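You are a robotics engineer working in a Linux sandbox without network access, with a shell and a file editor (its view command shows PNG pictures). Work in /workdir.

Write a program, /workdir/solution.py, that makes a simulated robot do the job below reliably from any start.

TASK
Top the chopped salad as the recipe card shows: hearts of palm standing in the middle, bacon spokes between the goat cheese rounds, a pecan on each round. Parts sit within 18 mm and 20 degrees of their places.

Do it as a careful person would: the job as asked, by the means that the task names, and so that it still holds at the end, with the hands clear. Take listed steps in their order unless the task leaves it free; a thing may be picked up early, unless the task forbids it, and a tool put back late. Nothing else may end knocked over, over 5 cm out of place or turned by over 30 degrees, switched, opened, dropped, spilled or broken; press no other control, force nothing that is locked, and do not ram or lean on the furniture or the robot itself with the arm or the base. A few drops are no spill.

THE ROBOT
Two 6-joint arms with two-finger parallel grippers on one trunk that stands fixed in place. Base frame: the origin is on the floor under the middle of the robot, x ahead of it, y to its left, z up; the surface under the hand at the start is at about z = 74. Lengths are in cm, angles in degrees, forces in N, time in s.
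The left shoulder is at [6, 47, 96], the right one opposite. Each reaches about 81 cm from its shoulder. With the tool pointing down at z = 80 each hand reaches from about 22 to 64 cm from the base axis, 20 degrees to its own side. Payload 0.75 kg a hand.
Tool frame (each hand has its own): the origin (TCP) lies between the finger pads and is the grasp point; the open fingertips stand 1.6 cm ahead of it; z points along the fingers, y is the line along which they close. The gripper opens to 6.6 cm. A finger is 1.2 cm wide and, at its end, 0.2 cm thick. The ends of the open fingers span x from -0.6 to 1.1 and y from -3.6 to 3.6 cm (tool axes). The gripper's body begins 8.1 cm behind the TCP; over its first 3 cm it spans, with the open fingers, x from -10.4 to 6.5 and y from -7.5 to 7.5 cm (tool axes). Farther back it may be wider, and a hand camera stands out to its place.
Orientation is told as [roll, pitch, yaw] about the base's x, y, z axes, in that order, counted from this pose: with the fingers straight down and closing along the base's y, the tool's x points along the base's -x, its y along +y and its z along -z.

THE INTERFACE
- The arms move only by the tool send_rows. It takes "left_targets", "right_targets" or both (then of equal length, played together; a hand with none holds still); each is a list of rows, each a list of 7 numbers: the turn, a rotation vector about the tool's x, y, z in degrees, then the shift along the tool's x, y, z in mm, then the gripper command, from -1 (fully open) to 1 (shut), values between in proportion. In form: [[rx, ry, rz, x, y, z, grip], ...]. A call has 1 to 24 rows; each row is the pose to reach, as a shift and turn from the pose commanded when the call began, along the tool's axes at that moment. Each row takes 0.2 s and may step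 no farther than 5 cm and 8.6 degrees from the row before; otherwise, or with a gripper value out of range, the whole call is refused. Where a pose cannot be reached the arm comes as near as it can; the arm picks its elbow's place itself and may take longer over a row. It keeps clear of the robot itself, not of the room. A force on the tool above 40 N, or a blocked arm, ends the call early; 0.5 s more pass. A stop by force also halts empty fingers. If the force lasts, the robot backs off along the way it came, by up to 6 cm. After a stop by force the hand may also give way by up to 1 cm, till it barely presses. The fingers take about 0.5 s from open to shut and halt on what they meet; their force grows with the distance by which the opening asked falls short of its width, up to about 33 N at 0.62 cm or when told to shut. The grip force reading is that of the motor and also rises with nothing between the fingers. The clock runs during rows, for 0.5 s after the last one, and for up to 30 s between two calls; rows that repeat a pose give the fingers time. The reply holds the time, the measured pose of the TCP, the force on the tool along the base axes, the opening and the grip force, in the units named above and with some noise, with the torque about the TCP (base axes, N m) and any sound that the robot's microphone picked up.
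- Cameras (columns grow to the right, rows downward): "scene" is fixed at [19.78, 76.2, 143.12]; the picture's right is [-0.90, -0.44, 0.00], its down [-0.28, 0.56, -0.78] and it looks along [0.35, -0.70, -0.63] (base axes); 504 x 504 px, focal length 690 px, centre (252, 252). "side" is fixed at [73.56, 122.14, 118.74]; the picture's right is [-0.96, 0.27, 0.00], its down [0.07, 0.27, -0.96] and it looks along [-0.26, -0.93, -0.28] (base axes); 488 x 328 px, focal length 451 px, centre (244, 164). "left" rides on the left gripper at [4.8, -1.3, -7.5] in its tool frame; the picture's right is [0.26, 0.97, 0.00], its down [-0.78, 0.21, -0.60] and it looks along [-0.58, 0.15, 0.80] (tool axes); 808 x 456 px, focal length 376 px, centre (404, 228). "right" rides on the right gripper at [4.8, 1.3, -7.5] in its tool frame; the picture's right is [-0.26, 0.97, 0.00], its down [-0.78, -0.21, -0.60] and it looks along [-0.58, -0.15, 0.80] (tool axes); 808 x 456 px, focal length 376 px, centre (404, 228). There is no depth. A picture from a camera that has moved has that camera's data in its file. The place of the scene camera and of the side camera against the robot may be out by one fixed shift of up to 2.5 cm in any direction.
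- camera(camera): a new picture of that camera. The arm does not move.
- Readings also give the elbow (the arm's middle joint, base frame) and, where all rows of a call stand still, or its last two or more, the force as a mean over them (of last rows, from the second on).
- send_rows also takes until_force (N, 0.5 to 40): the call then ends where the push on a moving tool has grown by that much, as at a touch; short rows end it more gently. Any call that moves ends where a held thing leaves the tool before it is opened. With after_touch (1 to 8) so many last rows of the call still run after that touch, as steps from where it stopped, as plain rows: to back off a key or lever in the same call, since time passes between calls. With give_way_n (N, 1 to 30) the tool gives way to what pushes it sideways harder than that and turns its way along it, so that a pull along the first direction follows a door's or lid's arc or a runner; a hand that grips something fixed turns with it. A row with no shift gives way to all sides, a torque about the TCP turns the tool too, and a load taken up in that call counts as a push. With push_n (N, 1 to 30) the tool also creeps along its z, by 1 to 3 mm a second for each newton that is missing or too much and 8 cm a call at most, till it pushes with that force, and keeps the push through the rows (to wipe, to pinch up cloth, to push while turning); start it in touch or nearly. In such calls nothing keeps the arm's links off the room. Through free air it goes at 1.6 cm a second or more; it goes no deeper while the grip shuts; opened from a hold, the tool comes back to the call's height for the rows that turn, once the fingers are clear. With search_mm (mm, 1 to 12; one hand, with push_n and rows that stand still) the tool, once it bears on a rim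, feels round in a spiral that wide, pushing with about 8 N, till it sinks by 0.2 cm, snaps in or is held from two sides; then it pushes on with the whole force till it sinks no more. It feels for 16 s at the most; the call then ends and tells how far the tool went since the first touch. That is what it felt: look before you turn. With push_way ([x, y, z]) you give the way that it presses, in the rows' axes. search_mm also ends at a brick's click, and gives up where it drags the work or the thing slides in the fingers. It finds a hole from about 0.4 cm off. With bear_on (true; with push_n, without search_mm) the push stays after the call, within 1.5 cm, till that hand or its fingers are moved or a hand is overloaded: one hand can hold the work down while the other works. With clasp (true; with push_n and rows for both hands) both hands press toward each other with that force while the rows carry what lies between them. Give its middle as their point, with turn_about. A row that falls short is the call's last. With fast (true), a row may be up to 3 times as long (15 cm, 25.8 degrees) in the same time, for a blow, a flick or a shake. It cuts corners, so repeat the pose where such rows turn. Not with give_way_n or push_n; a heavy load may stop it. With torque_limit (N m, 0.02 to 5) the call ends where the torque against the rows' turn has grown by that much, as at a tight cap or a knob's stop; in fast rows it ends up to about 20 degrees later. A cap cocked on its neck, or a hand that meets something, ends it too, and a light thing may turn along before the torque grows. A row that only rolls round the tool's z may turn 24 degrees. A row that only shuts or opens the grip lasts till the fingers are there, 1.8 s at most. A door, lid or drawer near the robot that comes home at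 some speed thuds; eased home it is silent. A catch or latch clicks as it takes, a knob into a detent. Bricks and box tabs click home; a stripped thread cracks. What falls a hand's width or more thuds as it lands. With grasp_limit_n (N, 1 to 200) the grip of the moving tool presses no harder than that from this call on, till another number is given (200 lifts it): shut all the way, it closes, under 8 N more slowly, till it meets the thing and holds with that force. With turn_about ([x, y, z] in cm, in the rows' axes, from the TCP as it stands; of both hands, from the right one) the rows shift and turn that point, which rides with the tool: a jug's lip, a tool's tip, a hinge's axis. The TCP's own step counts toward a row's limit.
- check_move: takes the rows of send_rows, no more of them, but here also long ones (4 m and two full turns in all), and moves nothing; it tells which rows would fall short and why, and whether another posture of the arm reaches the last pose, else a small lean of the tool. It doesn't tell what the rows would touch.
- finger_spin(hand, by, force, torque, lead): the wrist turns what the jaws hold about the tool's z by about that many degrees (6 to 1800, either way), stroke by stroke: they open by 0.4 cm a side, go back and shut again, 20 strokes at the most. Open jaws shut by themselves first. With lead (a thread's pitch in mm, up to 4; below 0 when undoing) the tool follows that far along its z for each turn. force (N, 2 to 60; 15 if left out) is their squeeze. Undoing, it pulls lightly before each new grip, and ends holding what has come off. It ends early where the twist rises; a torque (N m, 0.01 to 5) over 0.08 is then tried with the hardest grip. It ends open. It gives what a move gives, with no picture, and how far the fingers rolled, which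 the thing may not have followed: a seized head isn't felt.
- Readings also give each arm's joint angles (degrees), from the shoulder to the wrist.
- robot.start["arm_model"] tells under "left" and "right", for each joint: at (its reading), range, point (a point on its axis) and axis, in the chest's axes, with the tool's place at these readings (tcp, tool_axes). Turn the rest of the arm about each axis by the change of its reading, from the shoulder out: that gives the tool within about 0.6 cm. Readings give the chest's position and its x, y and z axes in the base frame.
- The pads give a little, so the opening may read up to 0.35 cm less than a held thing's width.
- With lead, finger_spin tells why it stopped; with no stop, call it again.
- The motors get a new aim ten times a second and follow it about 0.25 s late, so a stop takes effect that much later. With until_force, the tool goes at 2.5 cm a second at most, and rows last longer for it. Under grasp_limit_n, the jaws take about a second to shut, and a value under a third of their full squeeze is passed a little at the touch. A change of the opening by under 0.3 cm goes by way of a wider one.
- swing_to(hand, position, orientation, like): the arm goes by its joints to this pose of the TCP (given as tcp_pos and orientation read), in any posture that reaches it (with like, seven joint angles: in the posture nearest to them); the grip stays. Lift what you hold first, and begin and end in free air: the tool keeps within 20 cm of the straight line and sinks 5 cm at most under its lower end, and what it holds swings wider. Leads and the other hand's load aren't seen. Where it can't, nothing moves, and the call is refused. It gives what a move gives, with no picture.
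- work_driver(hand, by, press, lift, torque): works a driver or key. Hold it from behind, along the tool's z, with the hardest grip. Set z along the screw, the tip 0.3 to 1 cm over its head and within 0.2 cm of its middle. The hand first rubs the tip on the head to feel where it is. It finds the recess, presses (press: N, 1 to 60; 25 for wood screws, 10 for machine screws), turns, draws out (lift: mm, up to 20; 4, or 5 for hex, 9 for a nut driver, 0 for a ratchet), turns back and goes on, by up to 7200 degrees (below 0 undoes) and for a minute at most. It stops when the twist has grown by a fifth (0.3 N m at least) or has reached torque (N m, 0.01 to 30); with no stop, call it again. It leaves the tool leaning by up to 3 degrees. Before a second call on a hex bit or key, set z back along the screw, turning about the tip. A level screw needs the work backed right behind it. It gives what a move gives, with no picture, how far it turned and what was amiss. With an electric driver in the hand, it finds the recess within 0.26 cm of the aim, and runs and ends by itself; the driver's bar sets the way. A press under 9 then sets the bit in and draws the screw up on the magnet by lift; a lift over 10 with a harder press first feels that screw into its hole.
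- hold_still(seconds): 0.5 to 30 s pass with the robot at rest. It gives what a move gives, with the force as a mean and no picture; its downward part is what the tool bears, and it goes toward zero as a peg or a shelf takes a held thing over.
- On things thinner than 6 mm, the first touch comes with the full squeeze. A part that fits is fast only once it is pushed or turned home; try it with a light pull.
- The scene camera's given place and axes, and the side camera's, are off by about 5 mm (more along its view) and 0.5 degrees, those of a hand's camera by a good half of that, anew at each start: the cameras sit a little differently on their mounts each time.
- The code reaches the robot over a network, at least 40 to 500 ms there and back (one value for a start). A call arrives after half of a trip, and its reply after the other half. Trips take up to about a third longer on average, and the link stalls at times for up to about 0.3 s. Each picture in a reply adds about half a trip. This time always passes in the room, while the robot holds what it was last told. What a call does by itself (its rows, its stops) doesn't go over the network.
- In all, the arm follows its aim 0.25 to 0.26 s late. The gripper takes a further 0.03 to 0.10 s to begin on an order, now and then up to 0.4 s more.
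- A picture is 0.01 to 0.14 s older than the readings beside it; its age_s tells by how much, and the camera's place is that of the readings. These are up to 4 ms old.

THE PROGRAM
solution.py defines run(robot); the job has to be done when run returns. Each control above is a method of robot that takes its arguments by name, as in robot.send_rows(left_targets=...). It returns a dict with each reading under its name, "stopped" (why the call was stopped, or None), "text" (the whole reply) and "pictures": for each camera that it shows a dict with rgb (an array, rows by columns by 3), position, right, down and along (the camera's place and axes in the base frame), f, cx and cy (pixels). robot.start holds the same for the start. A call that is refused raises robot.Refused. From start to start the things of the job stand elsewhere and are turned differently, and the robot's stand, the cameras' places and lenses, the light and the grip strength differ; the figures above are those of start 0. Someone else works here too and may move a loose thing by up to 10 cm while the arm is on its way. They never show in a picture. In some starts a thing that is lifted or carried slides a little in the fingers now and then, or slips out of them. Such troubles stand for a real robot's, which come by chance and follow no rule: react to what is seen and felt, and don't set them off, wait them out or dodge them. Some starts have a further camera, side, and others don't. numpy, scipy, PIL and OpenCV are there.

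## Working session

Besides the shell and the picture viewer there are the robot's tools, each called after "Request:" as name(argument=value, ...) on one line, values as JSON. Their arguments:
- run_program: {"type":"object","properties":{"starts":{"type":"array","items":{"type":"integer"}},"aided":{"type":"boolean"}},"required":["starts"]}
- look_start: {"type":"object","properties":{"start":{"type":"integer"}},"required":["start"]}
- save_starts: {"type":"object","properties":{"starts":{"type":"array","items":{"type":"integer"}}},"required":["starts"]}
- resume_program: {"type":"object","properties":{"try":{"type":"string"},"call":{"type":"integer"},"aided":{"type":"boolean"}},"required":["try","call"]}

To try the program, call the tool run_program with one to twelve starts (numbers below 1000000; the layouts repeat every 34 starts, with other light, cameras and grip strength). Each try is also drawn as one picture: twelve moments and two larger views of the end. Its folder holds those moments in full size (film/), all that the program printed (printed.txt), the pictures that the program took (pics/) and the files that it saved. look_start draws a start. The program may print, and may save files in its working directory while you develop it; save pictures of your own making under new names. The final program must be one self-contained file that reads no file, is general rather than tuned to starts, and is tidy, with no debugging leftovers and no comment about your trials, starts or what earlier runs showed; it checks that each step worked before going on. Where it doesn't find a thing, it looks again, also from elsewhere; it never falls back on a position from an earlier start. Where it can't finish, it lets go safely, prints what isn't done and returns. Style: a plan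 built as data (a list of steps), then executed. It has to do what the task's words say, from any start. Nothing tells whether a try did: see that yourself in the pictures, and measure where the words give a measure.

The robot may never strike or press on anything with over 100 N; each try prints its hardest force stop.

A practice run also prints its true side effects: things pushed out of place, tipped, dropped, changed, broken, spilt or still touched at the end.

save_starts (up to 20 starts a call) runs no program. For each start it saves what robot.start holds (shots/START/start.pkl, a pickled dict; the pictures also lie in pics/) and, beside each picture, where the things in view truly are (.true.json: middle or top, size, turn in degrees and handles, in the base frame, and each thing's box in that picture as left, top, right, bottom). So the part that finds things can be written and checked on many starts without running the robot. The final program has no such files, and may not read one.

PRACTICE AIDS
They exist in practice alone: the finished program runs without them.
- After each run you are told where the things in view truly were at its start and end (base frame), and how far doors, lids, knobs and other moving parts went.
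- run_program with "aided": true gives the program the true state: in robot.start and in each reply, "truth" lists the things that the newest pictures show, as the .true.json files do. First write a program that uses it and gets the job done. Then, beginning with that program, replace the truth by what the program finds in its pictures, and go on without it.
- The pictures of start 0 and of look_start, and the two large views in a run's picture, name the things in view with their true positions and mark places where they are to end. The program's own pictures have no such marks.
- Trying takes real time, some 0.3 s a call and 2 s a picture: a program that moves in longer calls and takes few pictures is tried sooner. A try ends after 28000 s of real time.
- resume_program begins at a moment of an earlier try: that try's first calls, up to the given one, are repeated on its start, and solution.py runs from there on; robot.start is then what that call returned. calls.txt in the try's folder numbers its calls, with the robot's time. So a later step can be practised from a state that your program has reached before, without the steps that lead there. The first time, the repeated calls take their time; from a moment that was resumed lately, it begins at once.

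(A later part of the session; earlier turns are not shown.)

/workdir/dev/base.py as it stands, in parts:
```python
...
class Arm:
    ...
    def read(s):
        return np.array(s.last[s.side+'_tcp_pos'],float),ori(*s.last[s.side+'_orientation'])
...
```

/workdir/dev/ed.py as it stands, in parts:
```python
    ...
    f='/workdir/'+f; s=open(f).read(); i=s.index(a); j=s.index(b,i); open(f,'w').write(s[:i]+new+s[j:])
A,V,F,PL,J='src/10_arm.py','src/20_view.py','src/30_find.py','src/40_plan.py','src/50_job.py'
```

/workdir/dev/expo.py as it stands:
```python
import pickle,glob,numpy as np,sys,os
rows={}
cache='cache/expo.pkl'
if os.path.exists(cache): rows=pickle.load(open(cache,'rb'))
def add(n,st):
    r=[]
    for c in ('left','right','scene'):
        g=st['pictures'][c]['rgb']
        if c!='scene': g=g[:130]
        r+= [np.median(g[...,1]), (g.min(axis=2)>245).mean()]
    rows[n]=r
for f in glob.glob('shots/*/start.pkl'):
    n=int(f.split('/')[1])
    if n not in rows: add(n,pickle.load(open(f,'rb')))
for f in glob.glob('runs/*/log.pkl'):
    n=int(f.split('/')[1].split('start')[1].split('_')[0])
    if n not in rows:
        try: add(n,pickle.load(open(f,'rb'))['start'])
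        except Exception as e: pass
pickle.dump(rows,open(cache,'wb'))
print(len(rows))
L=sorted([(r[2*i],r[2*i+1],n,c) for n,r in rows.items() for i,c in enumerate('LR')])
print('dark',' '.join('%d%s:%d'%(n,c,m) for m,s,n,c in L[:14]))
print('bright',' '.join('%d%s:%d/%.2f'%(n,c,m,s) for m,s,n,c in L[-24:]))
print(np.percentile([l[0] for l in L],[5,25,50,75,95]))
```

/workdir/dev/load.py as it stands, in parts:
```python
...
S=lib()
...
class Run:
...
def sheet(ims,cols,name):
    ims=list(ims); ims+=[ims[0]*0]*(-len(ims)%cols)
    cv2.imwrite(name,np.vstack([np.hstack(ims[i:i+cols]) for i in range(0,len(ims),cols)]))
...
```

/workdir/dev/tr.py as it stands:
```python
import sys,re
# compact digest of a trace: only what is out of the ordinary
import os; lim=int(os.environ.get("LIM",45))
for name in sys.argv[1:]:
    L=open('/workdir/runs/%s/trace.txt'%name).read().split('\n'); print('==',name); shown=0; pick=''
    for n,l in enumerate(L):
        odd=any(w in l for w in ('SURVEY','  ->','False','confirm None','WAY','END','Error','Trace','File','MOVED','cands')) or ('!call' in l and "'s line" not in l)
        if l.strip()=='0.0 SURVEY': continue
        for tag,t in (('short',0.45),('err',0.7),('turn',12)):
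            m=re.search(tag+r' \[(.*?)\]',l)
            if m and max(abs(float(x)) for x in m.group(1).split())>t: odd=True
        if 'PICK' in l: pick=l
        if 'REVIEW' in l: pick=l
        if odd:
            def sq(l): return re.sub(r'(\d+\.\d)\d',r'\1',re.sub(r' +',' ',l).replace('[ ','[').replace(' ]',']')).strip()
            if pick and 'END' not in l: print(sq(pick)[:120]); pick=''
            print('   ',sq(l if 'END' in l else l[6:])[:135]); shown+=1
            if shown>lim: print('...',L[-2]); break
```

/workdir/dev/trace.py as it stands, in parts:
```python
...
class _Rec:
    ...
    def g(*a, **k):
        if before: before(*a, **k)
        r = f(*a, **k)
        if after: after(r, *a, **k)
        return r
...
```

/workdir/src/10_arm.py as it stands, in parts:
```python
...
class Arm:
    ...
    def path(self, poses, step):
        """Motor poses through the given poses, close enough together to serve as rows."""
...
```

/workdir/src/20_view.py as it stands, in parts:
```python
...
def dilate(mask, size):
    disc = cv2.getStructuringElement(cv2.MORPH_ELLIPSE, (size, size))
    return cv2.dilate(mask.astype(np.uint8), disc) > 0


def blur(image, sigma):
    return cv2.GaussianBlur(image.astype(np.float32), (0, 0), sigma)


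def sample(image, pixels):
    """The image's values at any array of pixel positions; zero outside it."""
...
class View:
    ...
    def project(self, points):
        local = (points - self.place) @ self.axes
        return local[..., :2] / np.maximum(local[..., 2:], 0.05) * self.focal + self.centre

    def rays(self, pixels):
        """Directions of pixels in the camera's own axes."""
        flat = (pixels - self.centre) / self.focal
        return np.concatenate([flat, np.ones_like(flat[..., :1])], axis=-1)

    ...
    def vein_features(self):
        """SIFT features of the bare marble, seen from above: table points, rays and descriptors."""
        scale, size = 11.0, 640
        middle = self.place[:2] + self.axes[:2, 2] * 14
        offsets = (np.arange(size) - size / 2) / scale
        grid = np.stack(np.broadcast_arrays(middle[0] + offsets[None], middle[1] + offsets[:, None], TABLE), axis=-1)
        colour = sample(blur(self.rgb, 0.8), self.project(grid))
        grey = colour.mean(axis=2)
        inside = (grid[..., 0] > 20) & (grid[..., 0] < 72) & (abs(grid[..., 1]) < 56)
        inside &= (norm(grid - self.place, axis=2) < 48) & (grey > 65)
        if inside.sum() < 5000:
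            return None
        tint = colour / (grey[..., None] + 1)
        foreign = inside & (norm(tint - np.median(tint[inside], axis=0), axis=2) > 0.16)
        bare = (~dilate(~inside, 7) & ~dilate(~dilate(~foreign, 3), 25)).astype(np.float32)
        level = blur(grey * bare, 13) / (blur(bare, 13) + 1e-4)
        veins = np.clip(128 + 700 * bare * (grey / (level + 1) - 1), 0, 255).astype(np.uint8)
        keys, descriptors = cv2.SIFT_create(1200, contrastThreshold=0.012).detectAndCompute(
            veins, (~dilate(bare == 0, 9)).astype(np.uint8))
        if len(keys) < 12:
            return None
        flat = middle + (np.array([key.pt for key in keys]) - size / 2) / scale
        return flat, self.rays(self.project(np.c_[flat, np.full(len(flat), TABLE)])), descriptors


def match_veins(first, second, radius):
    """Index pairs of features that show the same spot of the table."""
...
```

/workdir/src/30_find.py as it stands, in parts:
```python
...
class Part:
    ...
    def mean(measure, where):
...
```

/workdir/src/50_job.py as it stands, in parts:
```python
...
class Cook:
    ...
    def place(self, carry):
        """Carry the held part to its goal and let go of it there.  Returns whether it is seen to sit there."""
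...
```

Request:
save_starts(starts=[240,241,242,243,244,245,246,247,248,249,250,251,252,253,254,255,256,257,258,259])

```text
shots/240: start.pkl, pics/000_scene.true.json, pics/000_right.true.json, pics/000_left.true.json, pics/000_side.true.json
shots/241: start.pkl, pics/000_scene.true.json, pics/000_right.true.json, pics/000_left.true.json, pics/000_side.true.json
shots/242: start.pkl, pics/000_scene.true.json, pics/000_right.true.json, pics/000_left.true.json, pics/000_side.true.json
shots/243: start.pkl, pics/000_scene.true.json, pics/000_right.true.json, pics/000_left.true.json, pics/000_side.true.json
shots/244: start.pkl, pics/000_scene.true.json, pics/000_right.true.json, pics/000_left.true.json, pics/000_side.true.json
shots/245: start.pkl, pics/000_scene.true.json, pics/000_right.true.json, pics/000_left.true.json, pics/000_side.true.json
shots/246: start.pkl, pics/000_scene.true.json, pics/000_right.true.json, pics/000_left.true.json, pics/000_side.true.json
shots/247: start.pkl, pics/000_scene.true.json, pics/000_right.true.json, pics/000_left.true.json, pics/000_side.true.json
shots/248: start.pkl, pics/000_scene.true.json, pics/000_right.true.json, pics/000_left.true.json, pics/000_side.true.json
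shots/249: start.pkl, pics/000_scene.true.json, pics/000_right.true.json, pics/000_left.true.json, pics/000_side.true.json
shots/250: start.pkl, pics/000_scene.true.json, pics/000_right.true.json, pics/000_left.true.json, pics/000_side.true.json
shots/251: start.pkl, pics/000_scene.true.json, pics/000_right.true.json, pics/000_left.true.json, pics/000_side.true.json
shots/252: start.pkl, pics/000_scene.true.json, pics/000_right.true.json, pics/000_left.true.json, pics/000_side.true.json
shots/253: start.pkl, pics/000_scene.true.json, pics/000_right.true.json, pics/000_left.true.json, pics/000_side.true.json
shots/254: start.pkl, pics/000_scene.true.json, pics/000_right.true.json, pics/000_left.true.json, pics/000_side.true.json
shots/255: start.pkl, pics/000_scene.true.json, pics/000_right.true.json, pics/000_left.true.json, pics/000_side.true.json
shots/256: start.pkl, pics/000_scene.true.json, pics/000_right.true.json, pics/000_left.true.json, pics/000_side.true.json
shots/257: start.pkl, pics/000_scene.true.json, pics/000_right.true.json, pics/000_left.true.json, pics/000_side.true.json
shots/258: start.pkl, pics/000_scene.true.json, pics/000_right.true.json, pics/000_left.true.json, pics/000_side.true.json
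shots/259: start.pkl, pics/000_scene.true.json, pics/000_right.true.json, pics/000_left.true.json, pics/000_side.true.json
```

Request:
save_starts(starts=[260,261,262,263,264,265,266,267,268,269,270,271,272,273,274,275,276,277,278,279])

```text
shots/260: start.pkl, pics/000_scene.true.json, pics/000_right.true.json, pics/000_left.true.json, pics/000_side.true.json
shots/261: start.pkl, pics/000_scene.true.json, pics/000_right.true.json, pics/000_left.true.json, pics/000_side.true.json
shots/262: start.pkl, pics/000_scene.true.json, pics/000_right.true.json, pics/000_left.true.json, pics/000_side.true.json
shots/263: start.pkl, pics/000_scene.true.json, pics/000_right.true.json, pics/000_left.true.json, pics/000_side.true.json
shots/264: start.pkl, pics/000_scene.true.json, pics/000_right.true.json, pics/000_left.true.json, pics/000_side.true.json
shots/265: start.pkl, pics/000_scene.true.json, pics/000_right.true.json, pics/000_left.true.json, pics/000_side.true.json
shots/266: start.pkl, pics/000_scene.true.json, pics/000_right.true.json, pics/000_left.true.json, pics/000_side.true.json
shots/267: start.pkl, pics/000_scene.true.json, pics/000_right.true.json, pics/000_left.true.json, pics/000_side.true.json
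shots/268: start.pkl, pics/000_scene.true.json, pics/000_right.true.json, pics/000_left.true.json, pics/000_side.true.json
shots/269: start.pkl, pics/000_scene.true.json, pics/000_right.true.json, pics/000_left.true.json, pics/000_side.true.json
shots/270: start.pkl, pics/000_scene.true.json, pics/000_right.true.json, pics/000_left.true.json, pics/000_side.true.json
shots/271: start.pkl, pics/000_scene.true.json, pics/000_right.true.json, pics/000_left.true.json, pics/000_side.true.json
shots/272: start.pkl, pics/000_scene.true.json, pics/000_right.true.json, pics/000_left.true.json, pics/000_side.true.json
shots/273: start.pkl, pics/000_scene.true.json, pics/000_right.true.json, pics/000_left.true.json, pics/000_side.true.json
shots/274: start.pkl, pics/000_scene.true.json, pics/000_right.true.json, pics/000_left.true.json, pics/000_side.true.json
shots/275: start.pkl, pics/000_scene.true.json, pics/000_right.true.json, pics/000_left.true.json, pics/000_side.true.json
shots/276: start.pkl, pics/000_scene.true.json, pics/000_right.true.json, pics/000_left.true.json, pics/000_side.true.json
shots/277: start.pkl, pics/000_scene.true.json, pics/000_right.true.json, pics/000_left.true.json, pics/000_side.true.json
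shots/278: start.pkl, pics/000_scene.true.json, pics/000_right.true.json, pics/000_left.true.json, pics/000_side.true.json
shots/279: start.pkl, pics/000_scene.true.json, pics/000_right.true.json, pics/000_left.true.json, pics/000_side.true.json
```

Request:
save_starts(starts=[280,281,282,283,284,285,286,287,288,289,290,291,292,293,294,295,296,297,298,299])

```text
shots/280: start.pkl, pics/000_scene.true.json, pics/000_right.true.json, pics/000_left.true.json, pics/000_side.true.json
shots/281: start.pkl, pics/000_scene.true.json, pics/000_right.true.json, pics/000_left.true.json, pics/000_side.true.json
shots/282: start.pkl, pics/000_scene.true.json, pics/000_right.true.json, pics/000_left.true.json, pics/000_side.true.json
shots/283: start.pkl, pics/000_scene.true.json, pics/000_right.true.json, pics/000_left.true.json, pics/000_side.true.json
shots/284: start.pkl, pics/000_scene.true.json, pics/000_right.true.json, pics/000_left.true.json, pics/000_side.true.json
shots/285: start.pkl, pics/000_scene.true.json, pics/000_right.true.json, pics/000_left.true.json, pics/000_side.true.json
shots/286: start.pkl, pics/000_scene.true.json, pics/000_right.true.json, pics/000_left.true.json, pics/000_side.true.json
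shots/287: start.pkl, pics/000_scene.true.json, pics/000_right.true.json, pics/000_left.true.json, pics/000_side.true.json
shots/288: start.pkl, pics/000_scene.true.json, pics/000_right.true.json, pics/000_left.true.json, pics/000_side.true.json
shots/289: start.pkl, pics/000_scene.true.json, pics/000_right.true.json, pics/000_left.true.json, pics/000_side.true.json
shots/290: start.pkl, pics/000_scene.true.json, pics/000_right.true.json, pics/000_left.true.json, pics/000_side.true.json
shots/291: start.pkl, pics/000_scene.true.json, pics/000_right.true.json, pics/000_left.true.json, pics/000_side.true.json
shots/292: start.pkl, pics/000_scene.true.json, pics/000_right.true.json, pics/000_left.true.json, pics/000_side.true.json
shots/293: start.pkl, pics/000_scene.true.json, pics/000_right.true.json, pics/000_left.true.json, pics/000_side.true.json
shots/294: start.pkl, pics/000_scene.true.json, pics/000_right.true.json, pics/000_left.true.json, pics/000_side.true.json
shots/295: start.pkl, pics/000_scene.true.json, pics/000_right.true.json, pics/000_left.true.json, pics/000_side.true.json
shots/296: start.pkl, pics/000_scene.true.json, pics/000_right.true.json, pics/000_left.true.json, pics/000_side.true.json
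shots/297: start.pkl, pics/000_scene.true.json, pics/000_right.true.json, pics/000_left.true.json, pics/000_side.true.json
shots/298: start.pkl, pics/000_scene.true.json, pics/000_right.true.json, pics/000_left.true.json, pics/000_side.true.json
shots/299: start.pkl, pics/000_scene.true.json, pics/000_right.true.json, pics/000_left.true.json, pics/000_side.true.json
```

Request:
save_starts(starts=[300,301,302,303,304,305,306,307,308,309,310,311,312,313,314,315,316,317,318,319])

```text
shots/300: start.pkl, pics/000_scene.true.json, pics/000_right.true.json, pics/000_left.true.json, pics/000_side.true.json
shots/301: start.pkl, pics/000_scene.true.json, pics/000_right.true.json, pics/000_left.true.json, pics/000_side.true.json
shots/302: start.pkl, pics/000_scene.true.json, pics/000_right.true.json, pics/000_left.true.json, pics/000_side.true.json
shots/303: start.pkl, pics/000_scene.true.json, pics/000_right.true.json, pics/000_left.true.json, pics/000_side.true.json
shots/304: start.pkl, pics/000_scene.true.json, pics/000_right.true.json, pics/000_left.true.json, pics/000_side.true.json
shots/305: start.pkl, pics/000_scene.true.json, pics/000_right.true.json, pics/000_left.true.json, pics/000_side.true.json
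shots/306: start.pkl, pics/000_scene.true.json, pics/000_right.true.json, pics/000_left.true.json, pics/000_side.true.json
shots/307: start.pkl, pics/000_scene.true.json, pics/000_right.true.json, pics/000_left.true.json, pics/000_side.true.json
shots/308: start.pkl, pics/000_scene.true.json, pics/000_right.true.json, pics/000_left.true.json, pics/000_side.true.json
shots/309: start.pkl, pics/000_scene.true.json, pics/000_right.true.json, pics/000_left.true.json, pics/000_side.true.json
shots/310: start.pkl, pics/000_scene.true.json, pics/000_right.true.json, pics/000_left.true.json, pics/000_side.true.json
shots/311: start.pkl, pics/000_scene.true.json, pics/000_right.true.json, pics/000_left.true.json, pics/000_side.true.json
shots/312: start.pkl, pics/000_scene.true.json, pics/000_right.true.json, pics/000_left.true.json, pics/000_side.true.json
shots/313: start.pkl, pics/000_scene.true.json, pics/000_right.true.json, pics/000_left.true.json, pics/000_side.true.json
shots/314: start.pkl, pics/000_scene.true.json, pics/000_right.true.json, pics/000_left.true.json, pics/000_side.true.json
shots/315: start.pkl, pics/000_scene.true.json, pics/000_right.true.json, pics/000_left.true.json, pics/000_side.true.json
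shots/316: start.pkl, pics/000_scene.true.json, pics/000_right.true.json, pics/000_left.true.json, pics/000_side.true.json
shots/317: start.pkl, pics/000_scene.true.json, pics/000_right.true.json, pics/000_left.true.json, pics/000_side.true.json
shots/318: start.pkl, pics/000_scene.true.json, pics/000_right.true.json, pics/000_left.true.json, pics/000_side.true.json
shots/319: start.pkl, pics/000_scene.true.json, pics/000_right.true.json, pics/000_left.true.json, pics/000_side.true.json
```

```bash
cd /workdir; python3 dev/expo.py; df -h . | tail -1; nproc
```

```text
257
dark 304L:114 282R:133 236R:136 94R:138 216L:142 245R:142 119R:144 302R:144 25L:144 30R:144 73R:145 297R:146 253R:147 170R:148
bright 299L:217/0.16 78R:218/0.06 16L:219/0.00 286L:219/0.02 316L:219/0.04 217L:220/0.01 11L:220/0.01 32L:220/0.01 217R:220/0.05 12L:222/0.15 279R:223/0.04 262L:223/0.18 118L:224/0.02 27R:224/0.04 277L:226/0.01 29R:226/0.10 35L:229/0.00 164L:230/0.08 200L:230/0.18 290L:240/0.01 252L:249/0.24 39L:252/0.25 8L:253/0.34 180R:255/0.87
[155.   171.   183.   197.   216.35]
/dev/vda        252G  3.5G   78G   5% /
2
```

```bash
cd /workdir; cat > dev/t3.py <<'E'
import sys; sys.path.insert(0,'dev')
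from load import *
from itertools import combinations
from numpy.linalg import norm
R=Run(sys.argv[1])
def leaf(v,show=None):
    scale,size=11.0,640
    middle=v.place[:2]+v.axes[:2,2]*14
    offsets=(np.arange(size)-size/2)/scale
    grid=np.stack(np.broadcast_arrays(middle[0]+offsets[None],middle[1]+offsets[:,None],S.SALAD_TOP),axis=-1)
    colour=S.sample(S.blur(v.rgb,0.8),v.project(grid))
    inside=(grid[...,0]>20)&(grid[...,0]<72)&(abs(grid[...,1])<56)&(norm(grid-v.place,axis=2)<48)
    green=inside&(colour[...,1]>colour[...,0])&(colour[...,1]>1.25*colour[...,2]+10)
    mask=(S.blur(green,8)>0.3)&~S.dilate(~inside|(S.sample(v.masked,v.project(grid))[...,3]<250),7)
    grey=colour.mean(axis=2); bare=mask.astype(np.float32)
    level=S.blur(grey*bare,13)/(S.blur(bare,13)+1e-4)
    im=np.clip(128+250*bare*(grey/(level+1)-1),0,255).astype(np.uint8)
    keys,desc=cv2.SIFT_create(1200,contrastThreshold=0.012).detectAndCompute(im,(~S.dilate(bare==0,9)).astype(np.uint8))
    if show is not None and len(keys)>=12: show.append(cv2.resize(im,(400,400)))
    if len(keys)<12: return None
    flat=middle+(np.array([k.pt for k in keys])-size/2)/scale
    return flat,v.rays(v.project(np.c_[flat,np.full(len(flat),S.SALAD_TOP)])),desc
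show=[]
V=R.survey
F=[leaf(v,show) for v in V]
print([len(f[0]) if f else 0 for f in F])
G=[v.vein_features() for v in V]
print([len(f[0]) if f else 0 for f in G])
print('veins',[(i,j,len(m)) for i,j in combinations(range(20),2) if G[i] and G[j] and len(m:=S.match_veins(G[i],G[j],9))])
for i,j in combinations(range(20),2):
    if F[i] and F[j] and len(m:=S.match_veins(F[i],F[j],9)):
        a=F[i][1][m[:,0]]@V[i].axes.T; b=F[j][1][m[:,1]]@V[j].axes.T
        z=[]
        for p,q in zip(a,b):
            t=np.linalg.lstsq(np.c_[p,-q],V[j].place-V[i].place,rcond=None)[0]; z.append((V[i].place+p*t[0])[2])
        print(i,j,len(m),'z %.2f sd %.2f'%(np.median(z),np.std(z)),'base %.0f'%norm(V[j].place-V[i].place))
sheet(show,4,'/tmp/a.png')
E
python3 dev/t3.py 039_start180
```

```text
[325, 340, 169, 0, 0, 0, 0, 396, 0, 0, 332, 501, 300, 93, 0, 0, 0, 640, 0, 0]
[733, 696, 301, 437, 679, 850, 1061, 956, 1015, 1093, 26, 82, 63, 24, 261, 221, 69, 127, 187, 113]
veins [(0, 1, 30), (0, 6, 30), (0, 7, 30), (0, 9, 30), (1, 2, 30), (1, 3, 30), (1, 4, 30), (1, 6, 30), (1, 7, 30), (1, 8, 30), (1, 9, 30), (2, 3, 30), (2, 7, 30), (2, 8, 13), (3, 4, 21), (3, 6, 30), (3, 7, 30), (3, 8, 30), (4, 5, 30), (4, 6, 25), (4, 7, 12), (4, 8, 30), (4, 9, 30), (5, 6, 30), (5, 7, 30), (5, 8, 30), (5, 9, 30), (6, 7, 30), (6, 8, 30), (6, 9, 30), (7, 8, 18), (7, 9, 30), (8, 9, 30), (14, 18, 12)]
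1 2 30 z 76.08 sd 0.77 base 5
11 12 30 z 75.02 sd 1.14 base 5
```

View /tmp/a.png

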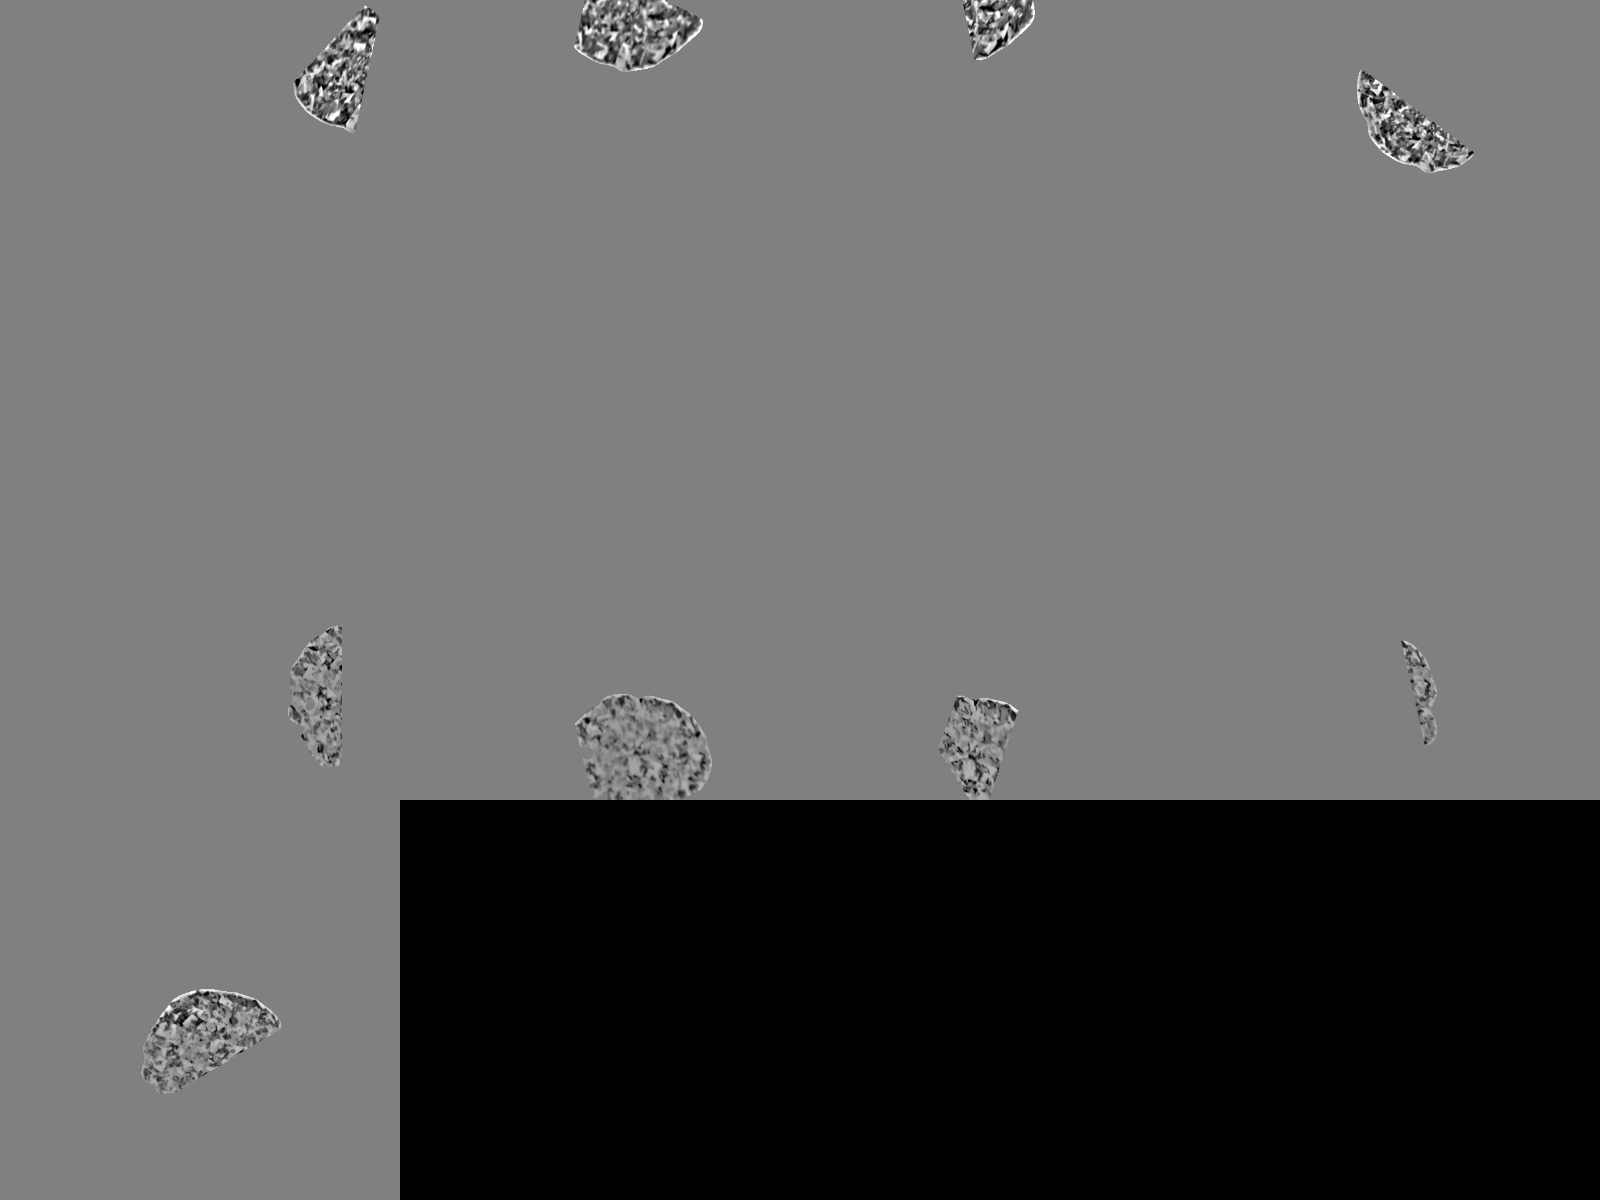

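```bash
cd /workdir; cat > dev/t4.py <<'E'
import sys; sys.path.insert(0,'dev')
from load import *
from itertools import combinations
from numpy.linalg import norm
import inspect,textwrap
R=Run('039_start180')
cams=''.join(e['cam'][0] for e in R.d['views'])
import re
starts=[m.start() for m in re.finditer('l{10}r{10}',cams)]
print(starts)
src=open('src/20_view.py').read()
def variant(*subs):
    s=src
    for a,b in subs: assert a in s,a; s=s.replace(a,b)
    ns=dict(S.__dict__); exec(s,ns); return ns['View'].vein_features
VAR={'base':variant(),
 'blue':variant(('grey = colour.mean(axis=2)','grey = colour.mean(axis=2); G=colour.min(axis=2)'),('blur(grey * bare, 13)','blur(G * bare, 13)'),('(grey / (level','(G / (level')),
 'blue+':variant(('grey = colour.mean(axis=2)','grey = colour.mean(axis=2); G=colour.min(axis=2)'),('blur(grey * bare, 13)','blur(G * bare, 13)'),('(grey / (level','(G / (level'),('0.012','0.006'))}
for name,f in VAR.items():
    V=[R[s+k] for s in starts[:3] for k in range(10,20)]
    G=[f(v) for v in V]
    L=[(i,j,len(m)) for i,j in combinations(range(len(V)),2) if G[i] and G[j] and len(m:=S.match_veins(G[i],G[j],9))]
    print(name,[len(g[0]) if g else 0 for g in G[:10]],L)
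sheet([cv2.resize(np.clip((255-R[i].rgb[:,:,2].astype(int))*5,0,255).astype(np.uint8),(538,304)) for i in range(10,19)],3,'/tmp/a.png')
E
python3 dev/t4.py
```

```text
[0, 35, 73, 111, 149, 187]
base [26, 82, 63, 24, 261, 221, 69, 127, 187, 113] [(4, 8, 12), (4, 14, 17), (4, 18, 12), (6, 16, 10), (8, 18, 18), (8, 24, 21), (8, 28, 19), (14, 18, 16), (24, 28, 20)]
blue [62, 113, 97, 51, 344, 303, 148, 164, 241, 211] [(4, 8, 20), (4, 14, 25), (4, 18, 25), (4, 24, 17), (8, 18, 28), (8, 24, 30), (8, 28, 30), (9, 19, 15), (14, 18, 18), (14, 24, 10), (18, 24, 16), (18, 28, 14), (24, 28, 28)]
blue+ [78, 189, 175, 74, 414, 354, 217, 201, 322, 292] [(4, 8, 19), (4, 14, 25), (4, 18, 22), (4, 24, 15), (8, 18, 27), (8, 24, 30), (8, 28, 30), (9, 19, 15), (14, 18, 20), (14, 24, 10), (18, 24, 14), (18, 28, 15), (24, 28, 26)]
```

View /tmp/a.png

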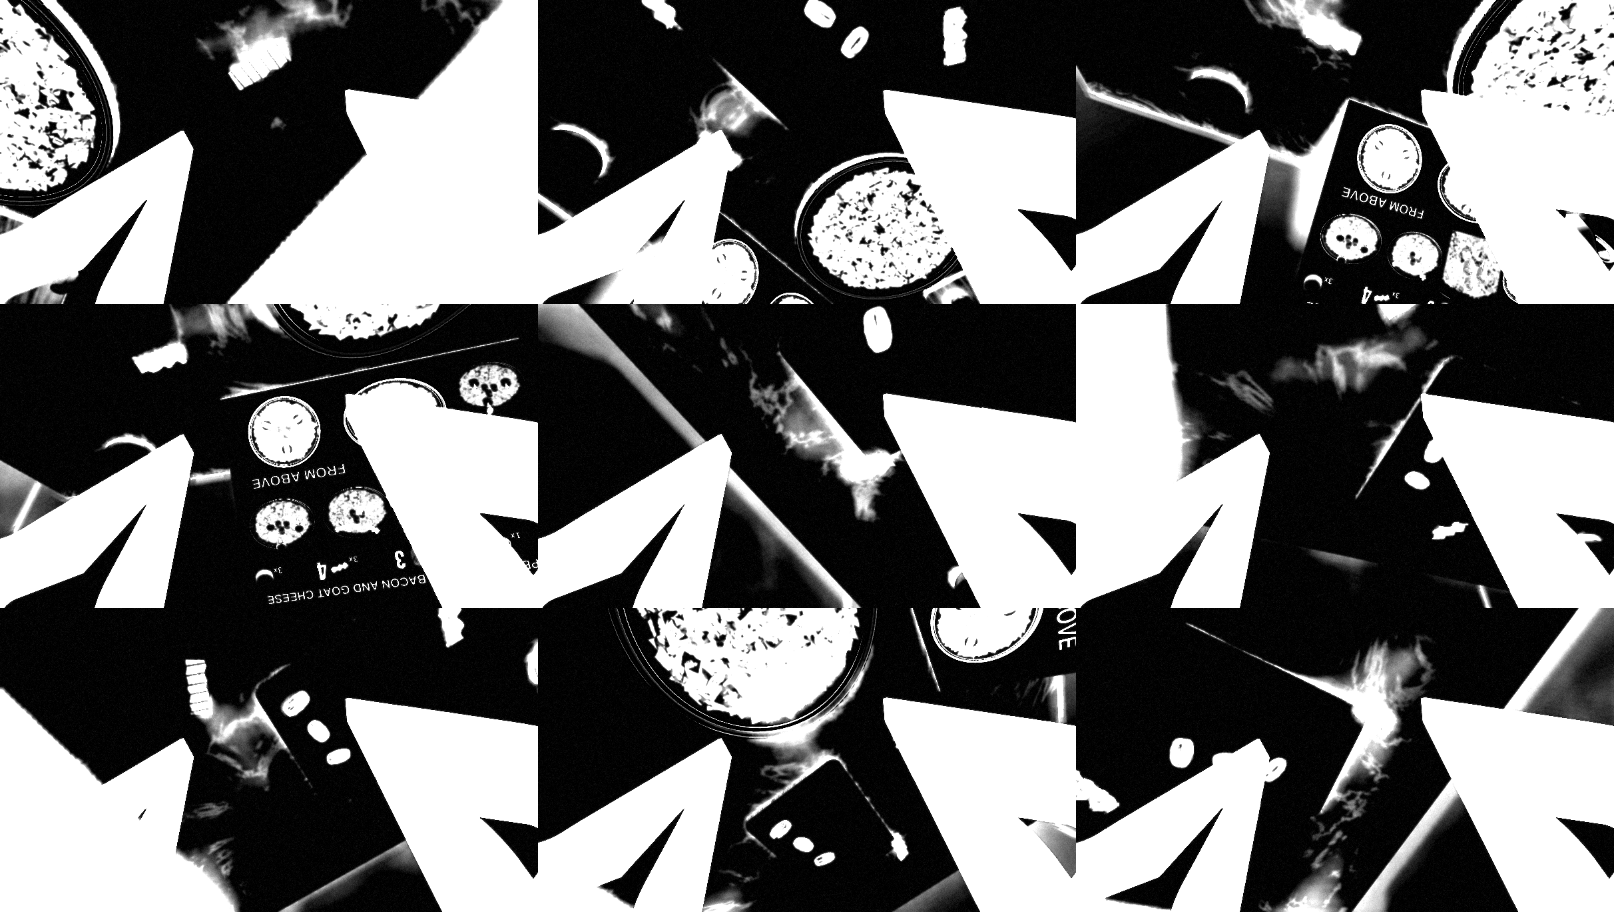

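Request:
run_program(starts=[8,39,252,304,290], aided=true)

```text
start 8: the program ran to its end; ended at 929 s after 428 calls; force stops 0; side effects: none; picture: runs/046_start8/film.png
truly, at the start (base frame, cm): salad plate middle [54.1, 1.0, 75.4], turned -2.0 degrees; heart of palm piece middle [70.8, 21.8, 75.3], turned 49.0 degrees; heart of palm piece middle [75.3, 25.5, 75.3], turned 86.0 degrees; heart of palm piece middle [62.1, 28.2, 75.2], turned -72.0 degrees; bacon strip middle [28.1, -17.9, 74.5], turned -158.0 degrees; bacon strip middle [40.2, -48.7, 74.5], turned -124.0 degrees; bacon strip middle [67.7, -18.6, 74.5], turned -57.0 degrees; goat cheese round middle [49.3, 41.2, 75.8], turned -166.0 degrees; goat cheese round middle [52.2, 32.5, 75.8], turned 15.0 degrees; goat cheese round middle [54.6, 25.7, 75.8], turned 23.0 degrees; candied pecan middle [46.7, -16.6, 75.3], turned -113.0 degrees; candied pecan middle [46.5, -26.2, 75.5], turned -108.0 degrees; candied pecan middle [46.3, -35.7, 75.5], turned 3.0 degrees; white prep board middle [51.0, -28.5, 74.5], turned -90.0 degrees; maple prep board middle [48.4, 31.1, 74.5], turned -70.0 degrees
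truly, at the end (base frame, cm): salad plate middle [54.1, 1.0, 75.4], turned -2.0 degrees; heart of palm piece middle [52.4, 0.1, 78.1], turned 43.0 degrees; heart of palm piece middle [54.1, 2.9, 78.1], turned 26.0 degrees; heart of palm piece middle [55.9, 0.1, 78.1], turned 103.0 degrees; bacon strip middle [53.9, -5.6, 77.3], turned -91.0 degrees; bacon strip middle [60.0, 4.5, 77.3], turned 27.0 degrees; bacon strip middle [48.7, 4.4, 77.3], turned 151.0 degrees; goat cheese round middle [48.1, -2.1, 77.6], turned -76.0 degrees; goat cheese round middle [53.5, 7.4, 77.6], turned 61.0 degrees; goat cheese round middle [59.5, -2.4, 77.6], turned 99.0 degrees; candied pecan middle [48.1, -2.1, 78.9], turned -148.0 degrees; candied pecan middle [59.5, -2.6, 78.9], turned 147.0 degrees; candied pecan middle [53.7, 7.6, 78.9], turned 89.0 degrees; maple prep board middle [48.4, 31.1, 74.5], turned -70.0 degrees; white prep board middle [51.0, -28.6, 74.5], turned -89.0 degrees
The salad is topped.

start 39: the program ran to its end; ended at 1022 s after 460 calls; force stops 0; side effects: none; picture: runs/046_start39/film.png
truly, at the start (base frame, cm): salad plate middle [58.3, -4.4, 75.4], turned -92.0 degrees; heart of palm piece middle [57.6, 36.5, 75.3], turned -80.0 degrees; heart of palm piece middle [34.9, 21.8, 76.3], turned -144.0 degrees; heart of palm piece middle [63.9, 32.6, 75.3], turned -59.0 degrees; bacon strip middle [36.9, 1.2, 74.5], turned -13.0 degrees; bacon strip middle [55.3, -52.4, 74.5], turned 32.0 degrees; bacon strip middle [63.9, -23.3, 74.5], turned 67.0 degrees; goat cheese round middle [49.0, 31.9, 75.8], turned -2.0 degrees; goat cheese round middle [47.8, 24.8, 75.8], turned -14.0 degrees; goat cheese round middle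 [46.7, 17.7, 75.8], turned -6.0 degrees; candied pecan middle [42.1, -22.9, 75.4], turned 96.0 degrees; candied pecan middle [43.7, -32.6, 75.5], turned 103.0 degrees; candied pecan middle [41.8, -41.9, 75.5], turned 1.0 degrees; maple prep board middle [43.9, 25.5, 74.5], turned -99.0 degrees; white prep board middle [46.8, -34.8, 74.5], turned -92.0 degrees
truly, at the end (base frame, cm): salad plate middle [58.2, -4.5, 75.4], turned -93.0 degrees; heart of palm piece middle [60.0, -4.3, 78.1], turned -113.0 degrees; heart of palm piece middle [56.9, -2.8, 78.1], turned 101.0 degrees; heart of palm piece middle [56.9, -6.3, 78.1], turned -53.0 degrees; bacon strip middle [61.5, 0.6, 77.3], turned 59.0 degrees; bacon strip middle [51.4, -4.3, 77.3], turned 177.0 degrees; bacon strip middle [61.3, -10.4, 77.3], turned -63.0 degrees; goat cheese round middle [64.9, -4.8, 77.6], turned -77.0 degrees; goat cheese round middle [54.4, -10.0, 77.6], turned -6.0 degrees; goat cheese round middle [55.0, 1.7, 77.6], turned 73.0 degrees; candied pecan middle [65.7, -4.6, 78.9], turned 13.0 degrees; candied pecan middle [55.0, 1.5, 78.9], turned -63.0 degrees; candied pecan middle [54.1, -10.2, 78.9], turned -122.0 degrees; white prep board middle [46.9, -34.9, 74.5], turned -93.0 degrees; maple prep board middle [43.9, 25.5, 74.5], turned -99.0 degrees
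The salad is topped.

start 252: the program ran to its end; ended at 1013 s after 494 calls; force stops 0; side effects: none; picture: runs/046_start252/film.png
truly, at the start (base frame, cm): salad plate middle [54.5, 5.0, 75.4], turned -90.0 degrees; heart of palm piece middle [39.6, 25.0, 75.3], turned 6.0 degrees; heart of palm piece middle [31.3, 10.1, 75.3], turned -6.0 degrees; heart of palm piece middle [70.1, 40.0, 75.3], turned 48.0 degrees; bacon strip middle [66.9, -24.2, 75.5], turned -35.0 degrees; bacon strip middle [62.5, -15.5, 75.5], turned -1.0 degrees; bacon strip middle [60.1, -26.5, 75.5], turned 99.0 degrees; goat cheese round middle [55.0, 40.7, 75.8], turned 7.0 degrees; goat cheese round middle [54.0, 28.7, 75.8], turned 48.0 degrees; goat cheese round middle [53.0, 21.6, 75.7], turned -78.0 degrees; candied pecan middle [53.3, -14.6, 75.1], turned -150.0 degrees; candied pecan middle [53.3, -21.3, 75.5], turned 144.0 degrees; candied pecan middle [57.3, -33.5, 75.5], turned 20.0 degrees; maple prep board middle [51.0, 33.5, 74.5], turned -90.0 degrees; white prep board middle [59.6, -25.2, 74.5], turned -73.0 degrees
truly, at the end (base frame, cm): salad plate middle [54.5, 5.0, 75.4], turned -90.0 degrees; heart of palm piece middle [56.6, 5.4, 78.1], turned -70.0 degrees; heart of palm piece middle [53.1, 3.8, 78.1], turned 99.0 degrees; heart of palm piece middle [53.6, 6.8, 78.1], turned -29.0 degrees; bacon strip middle [48.0, 4.9, 77.3], turned -180.0 degrees; bacon strip middle [58.0, 11.0, 77.3], turned 61.0 degrees; bacon strip middle [58.0, -0.6, 77.3], turned -61.0 degrees; goat cheese round middle [51.2, 10.8, 77.6], turned 26.0 degrees; goat cheese round middle [50.9, -0.8, 77.6], turned -50.0 degrees; goat cheese round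 middle [60.9, 5.3, 77.6], turned -24.0 degrees; candied pecan middle [51.3, 10.9, 78.9], turned 121.0 degrees; candied pecan middle [61.0, 5.9, 78.9], turned 177.0 degrees; candied pecan middle [50.7, -0.8, 78.9], turned 57.0 degrees; maple prep board middle [51.0, 33.5, 74.5], turned -90.0 degrees; white prep board middle [59.0, -25.6, 74.5], turned -73.0 degrees
The salad is topped.

start 304: the program ran to its end; ended at 1711 s after 780 calls; force stops 0; side effects: none; picture: runs/046_start304/film.png
truly, at the start (base frame, cm): salad plate middle [52.9, -5.0, 75.4], turned -90.0 degrees; heart of palm piece middle [53.6, 30.7, 76.3], turned 85.0 degrees; heart of palm piece middle [35.9, 24.4, 75.3], turned 76.0 degrees; heart of palm piece middle [34.6, 18.5, 75.3], turned -42.0 degrees; bacon strip middle [57.1, -23.2, 75.5], turned 15.0 degrees; bacon strip middle [63.0, -53.1, 74.5], turned 78.0 degrees; bacon strip middle [61.0, -39.5, 75.1], turned -162.0 degrees; goat cheese round middle [56.7, 42.4, 74.8], turned 22.0 degrees; goat cheese round middle [55.9, 24.1, 75.8], turned 33.0 degrees; goat cheese round middle [56.7, 14.1, 75.8], turned -59.0 degrees; candied pecan middle [35.4, -12.2, 74.5], turned -18.0 degrees; candied pecan middle [44.6, -32.7, 75.5], turned -1.0 degrees; candied pecan middle [45.1, -39.9, 75.5], turned 7.0 degrees; white prep board middle [49.3, -32.4, 74.5], turned -86.0 degrees; maple prep board middle [51.0, 23.5, 74.5], turned -90.0 degrees
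truly, at the end (base frame, cm): salad plate middle [52.9, -5.0, 75.4], turned -90.0 degrees; heart of palm piece middle [51.5, -6.9, 78.1], turned -12.0 degrees; heart of palm piece middle [51.9, -3.1, 78.1], turned 0.0 degrees; heart of palm piece middle [54.8, -5.0, 78.1], turned 32.0 degrees; bacon strip middle [56.2, 0.6, 77.3], turned 59.0 degrees; bacon strip middle [46.1, -5.4, 77.3], turned 180.0 degrees; bacon strip middle [56.4, -11.0, 77.3], turned -63.0 degrees; goat cheese round middle [33.3, 1.8, 75.9], turned 73.0 degrees; goat cheese round middle [59.5, -4.9, 77.6], turned -74.0 degrees; goat cheese round middle [49.6, 0.9, 77.6], turned -94.0 degrees; candied pecan middle [35.4, -12.2, 74.5], turned -18.0 degrees; candied pecan middle [44.8, -32.5, 75.5], turned -2.0 degrees; candied pecan middle [45.1, -39.7, 75.5], turned 6.0 degrees; white prep board middle [49.4, -32.3, 74.5], turned -87.0 degrees; maple prep board middle [51.0, 23.5, 74.5], turned -90.0 degrees
Not finished: not everything was found within reach. Not in place: 1 x goat cheese round, 3 x pecan.

start 290: the program ran to its end; ended at 972 s after 446 calls; force stops 0; side effects: none; picture: runs/046_start290/film.png
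truly, at the start (base frame, cm): salad plate middle [53.5, -5.6, 75.4], turned -90.0 degrees; heart of palm piece middle [53.0, 35.7, 75.2], turned 174.0 degrees; heart of palm piece middle [66.2, 13.8, 75.3], turned 20.0 degrees; heart of palm piece middle [36.5, 31.4, 75.3], turned -173.0 degrees; bacon strip middle [54.6, -30.3, 75.0], turned -33.0 degrees; bacon strip middle [47.4, -50.1, 75.1], turned -79.0 degrees; bacon strip middle [74.4, -31.0, 74.5], turned 31.0 degrees; goat cheese round middle [54.5, 28.5, 75.8], turned 4.0 degrees; goat cheese round middle [54.2, 21.4, 75.8], turned -8.0 degrees; goat cheese round middle [53.8, 14.2, 75.8], turned 0.0 degrees; candied pecan middle [38.4, -30.4, 75.5], turned 16.0 degrees; candied pecan middle [40.6, -39.3, 75.5], turned 88.0 degrees; candied pecan middle [40.7, -44.6, 75.5], turned 12.0 degrees; white prep board middle [44.2, -36.8, 74.5], turned -81.0 degrees; maple prep board middle [50.2, 21.5, 74.5], turned -93.0 degrees
truly, at the end (base frame, cm): salad plate middle [53.5, -5.6, 75.4], turned -90.0 degrees; heart of palm piece middle [55.5, -5.7, 78.1], turned -26.0 degrees; heart of palm piece middle [52.1, -7.8, 78.1], turned 90.0 degrees; heart of palm piece middle [52.2, -3.4, 78.1], turned 86.0 degrees; bacon strip middle [56.8, -11.6, 77.3], turned -64.0 degrees; bacon strip middle [56.8, 0.0, 77.3], turned 62.0 degrees; bacon strip middle [46.5, -5.8, 77.3], turned -179.0 degrees; goat cheese round middle [60.4, -5.7, 77.6], turned -78.0 degrees; goat cheese round middle [50.2, -11.5, 77.6], turned 15.0 degrees; goat cheese round middle [50.1, 0.1, 77.6], turned -45.0 degrees; candied pecan middle [60.2, -5.7, 78.9], turned -178.0 degrees; candied pecan middle [50.0, -0.3, 78.9], turned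 122.0 degrees; candied pecan middle [49.9, -11.4, 78.9], turned 62.0 degrees; white prep board middle [44.2, -36.8, 74.5], turned -81.0 degrees; maple prep board middle [50.3, 21.2, 74.5], turned -93.0 degrees
The salad is topped.
```

```bash
cd /workdir; python3 dev/score.py $(ls runs | grep ^040); LIM=10 python3 dev/tr.py $(ls runs | grep ^040) | cut -c1-200
```

```text
Traceback (most recent call last):
  File "/workdir/dev/score.py", line 17, in <module>
    if sys.argv[1]=='-':
       ~~~~~~~~^^^
IndexError: list index out of range
```

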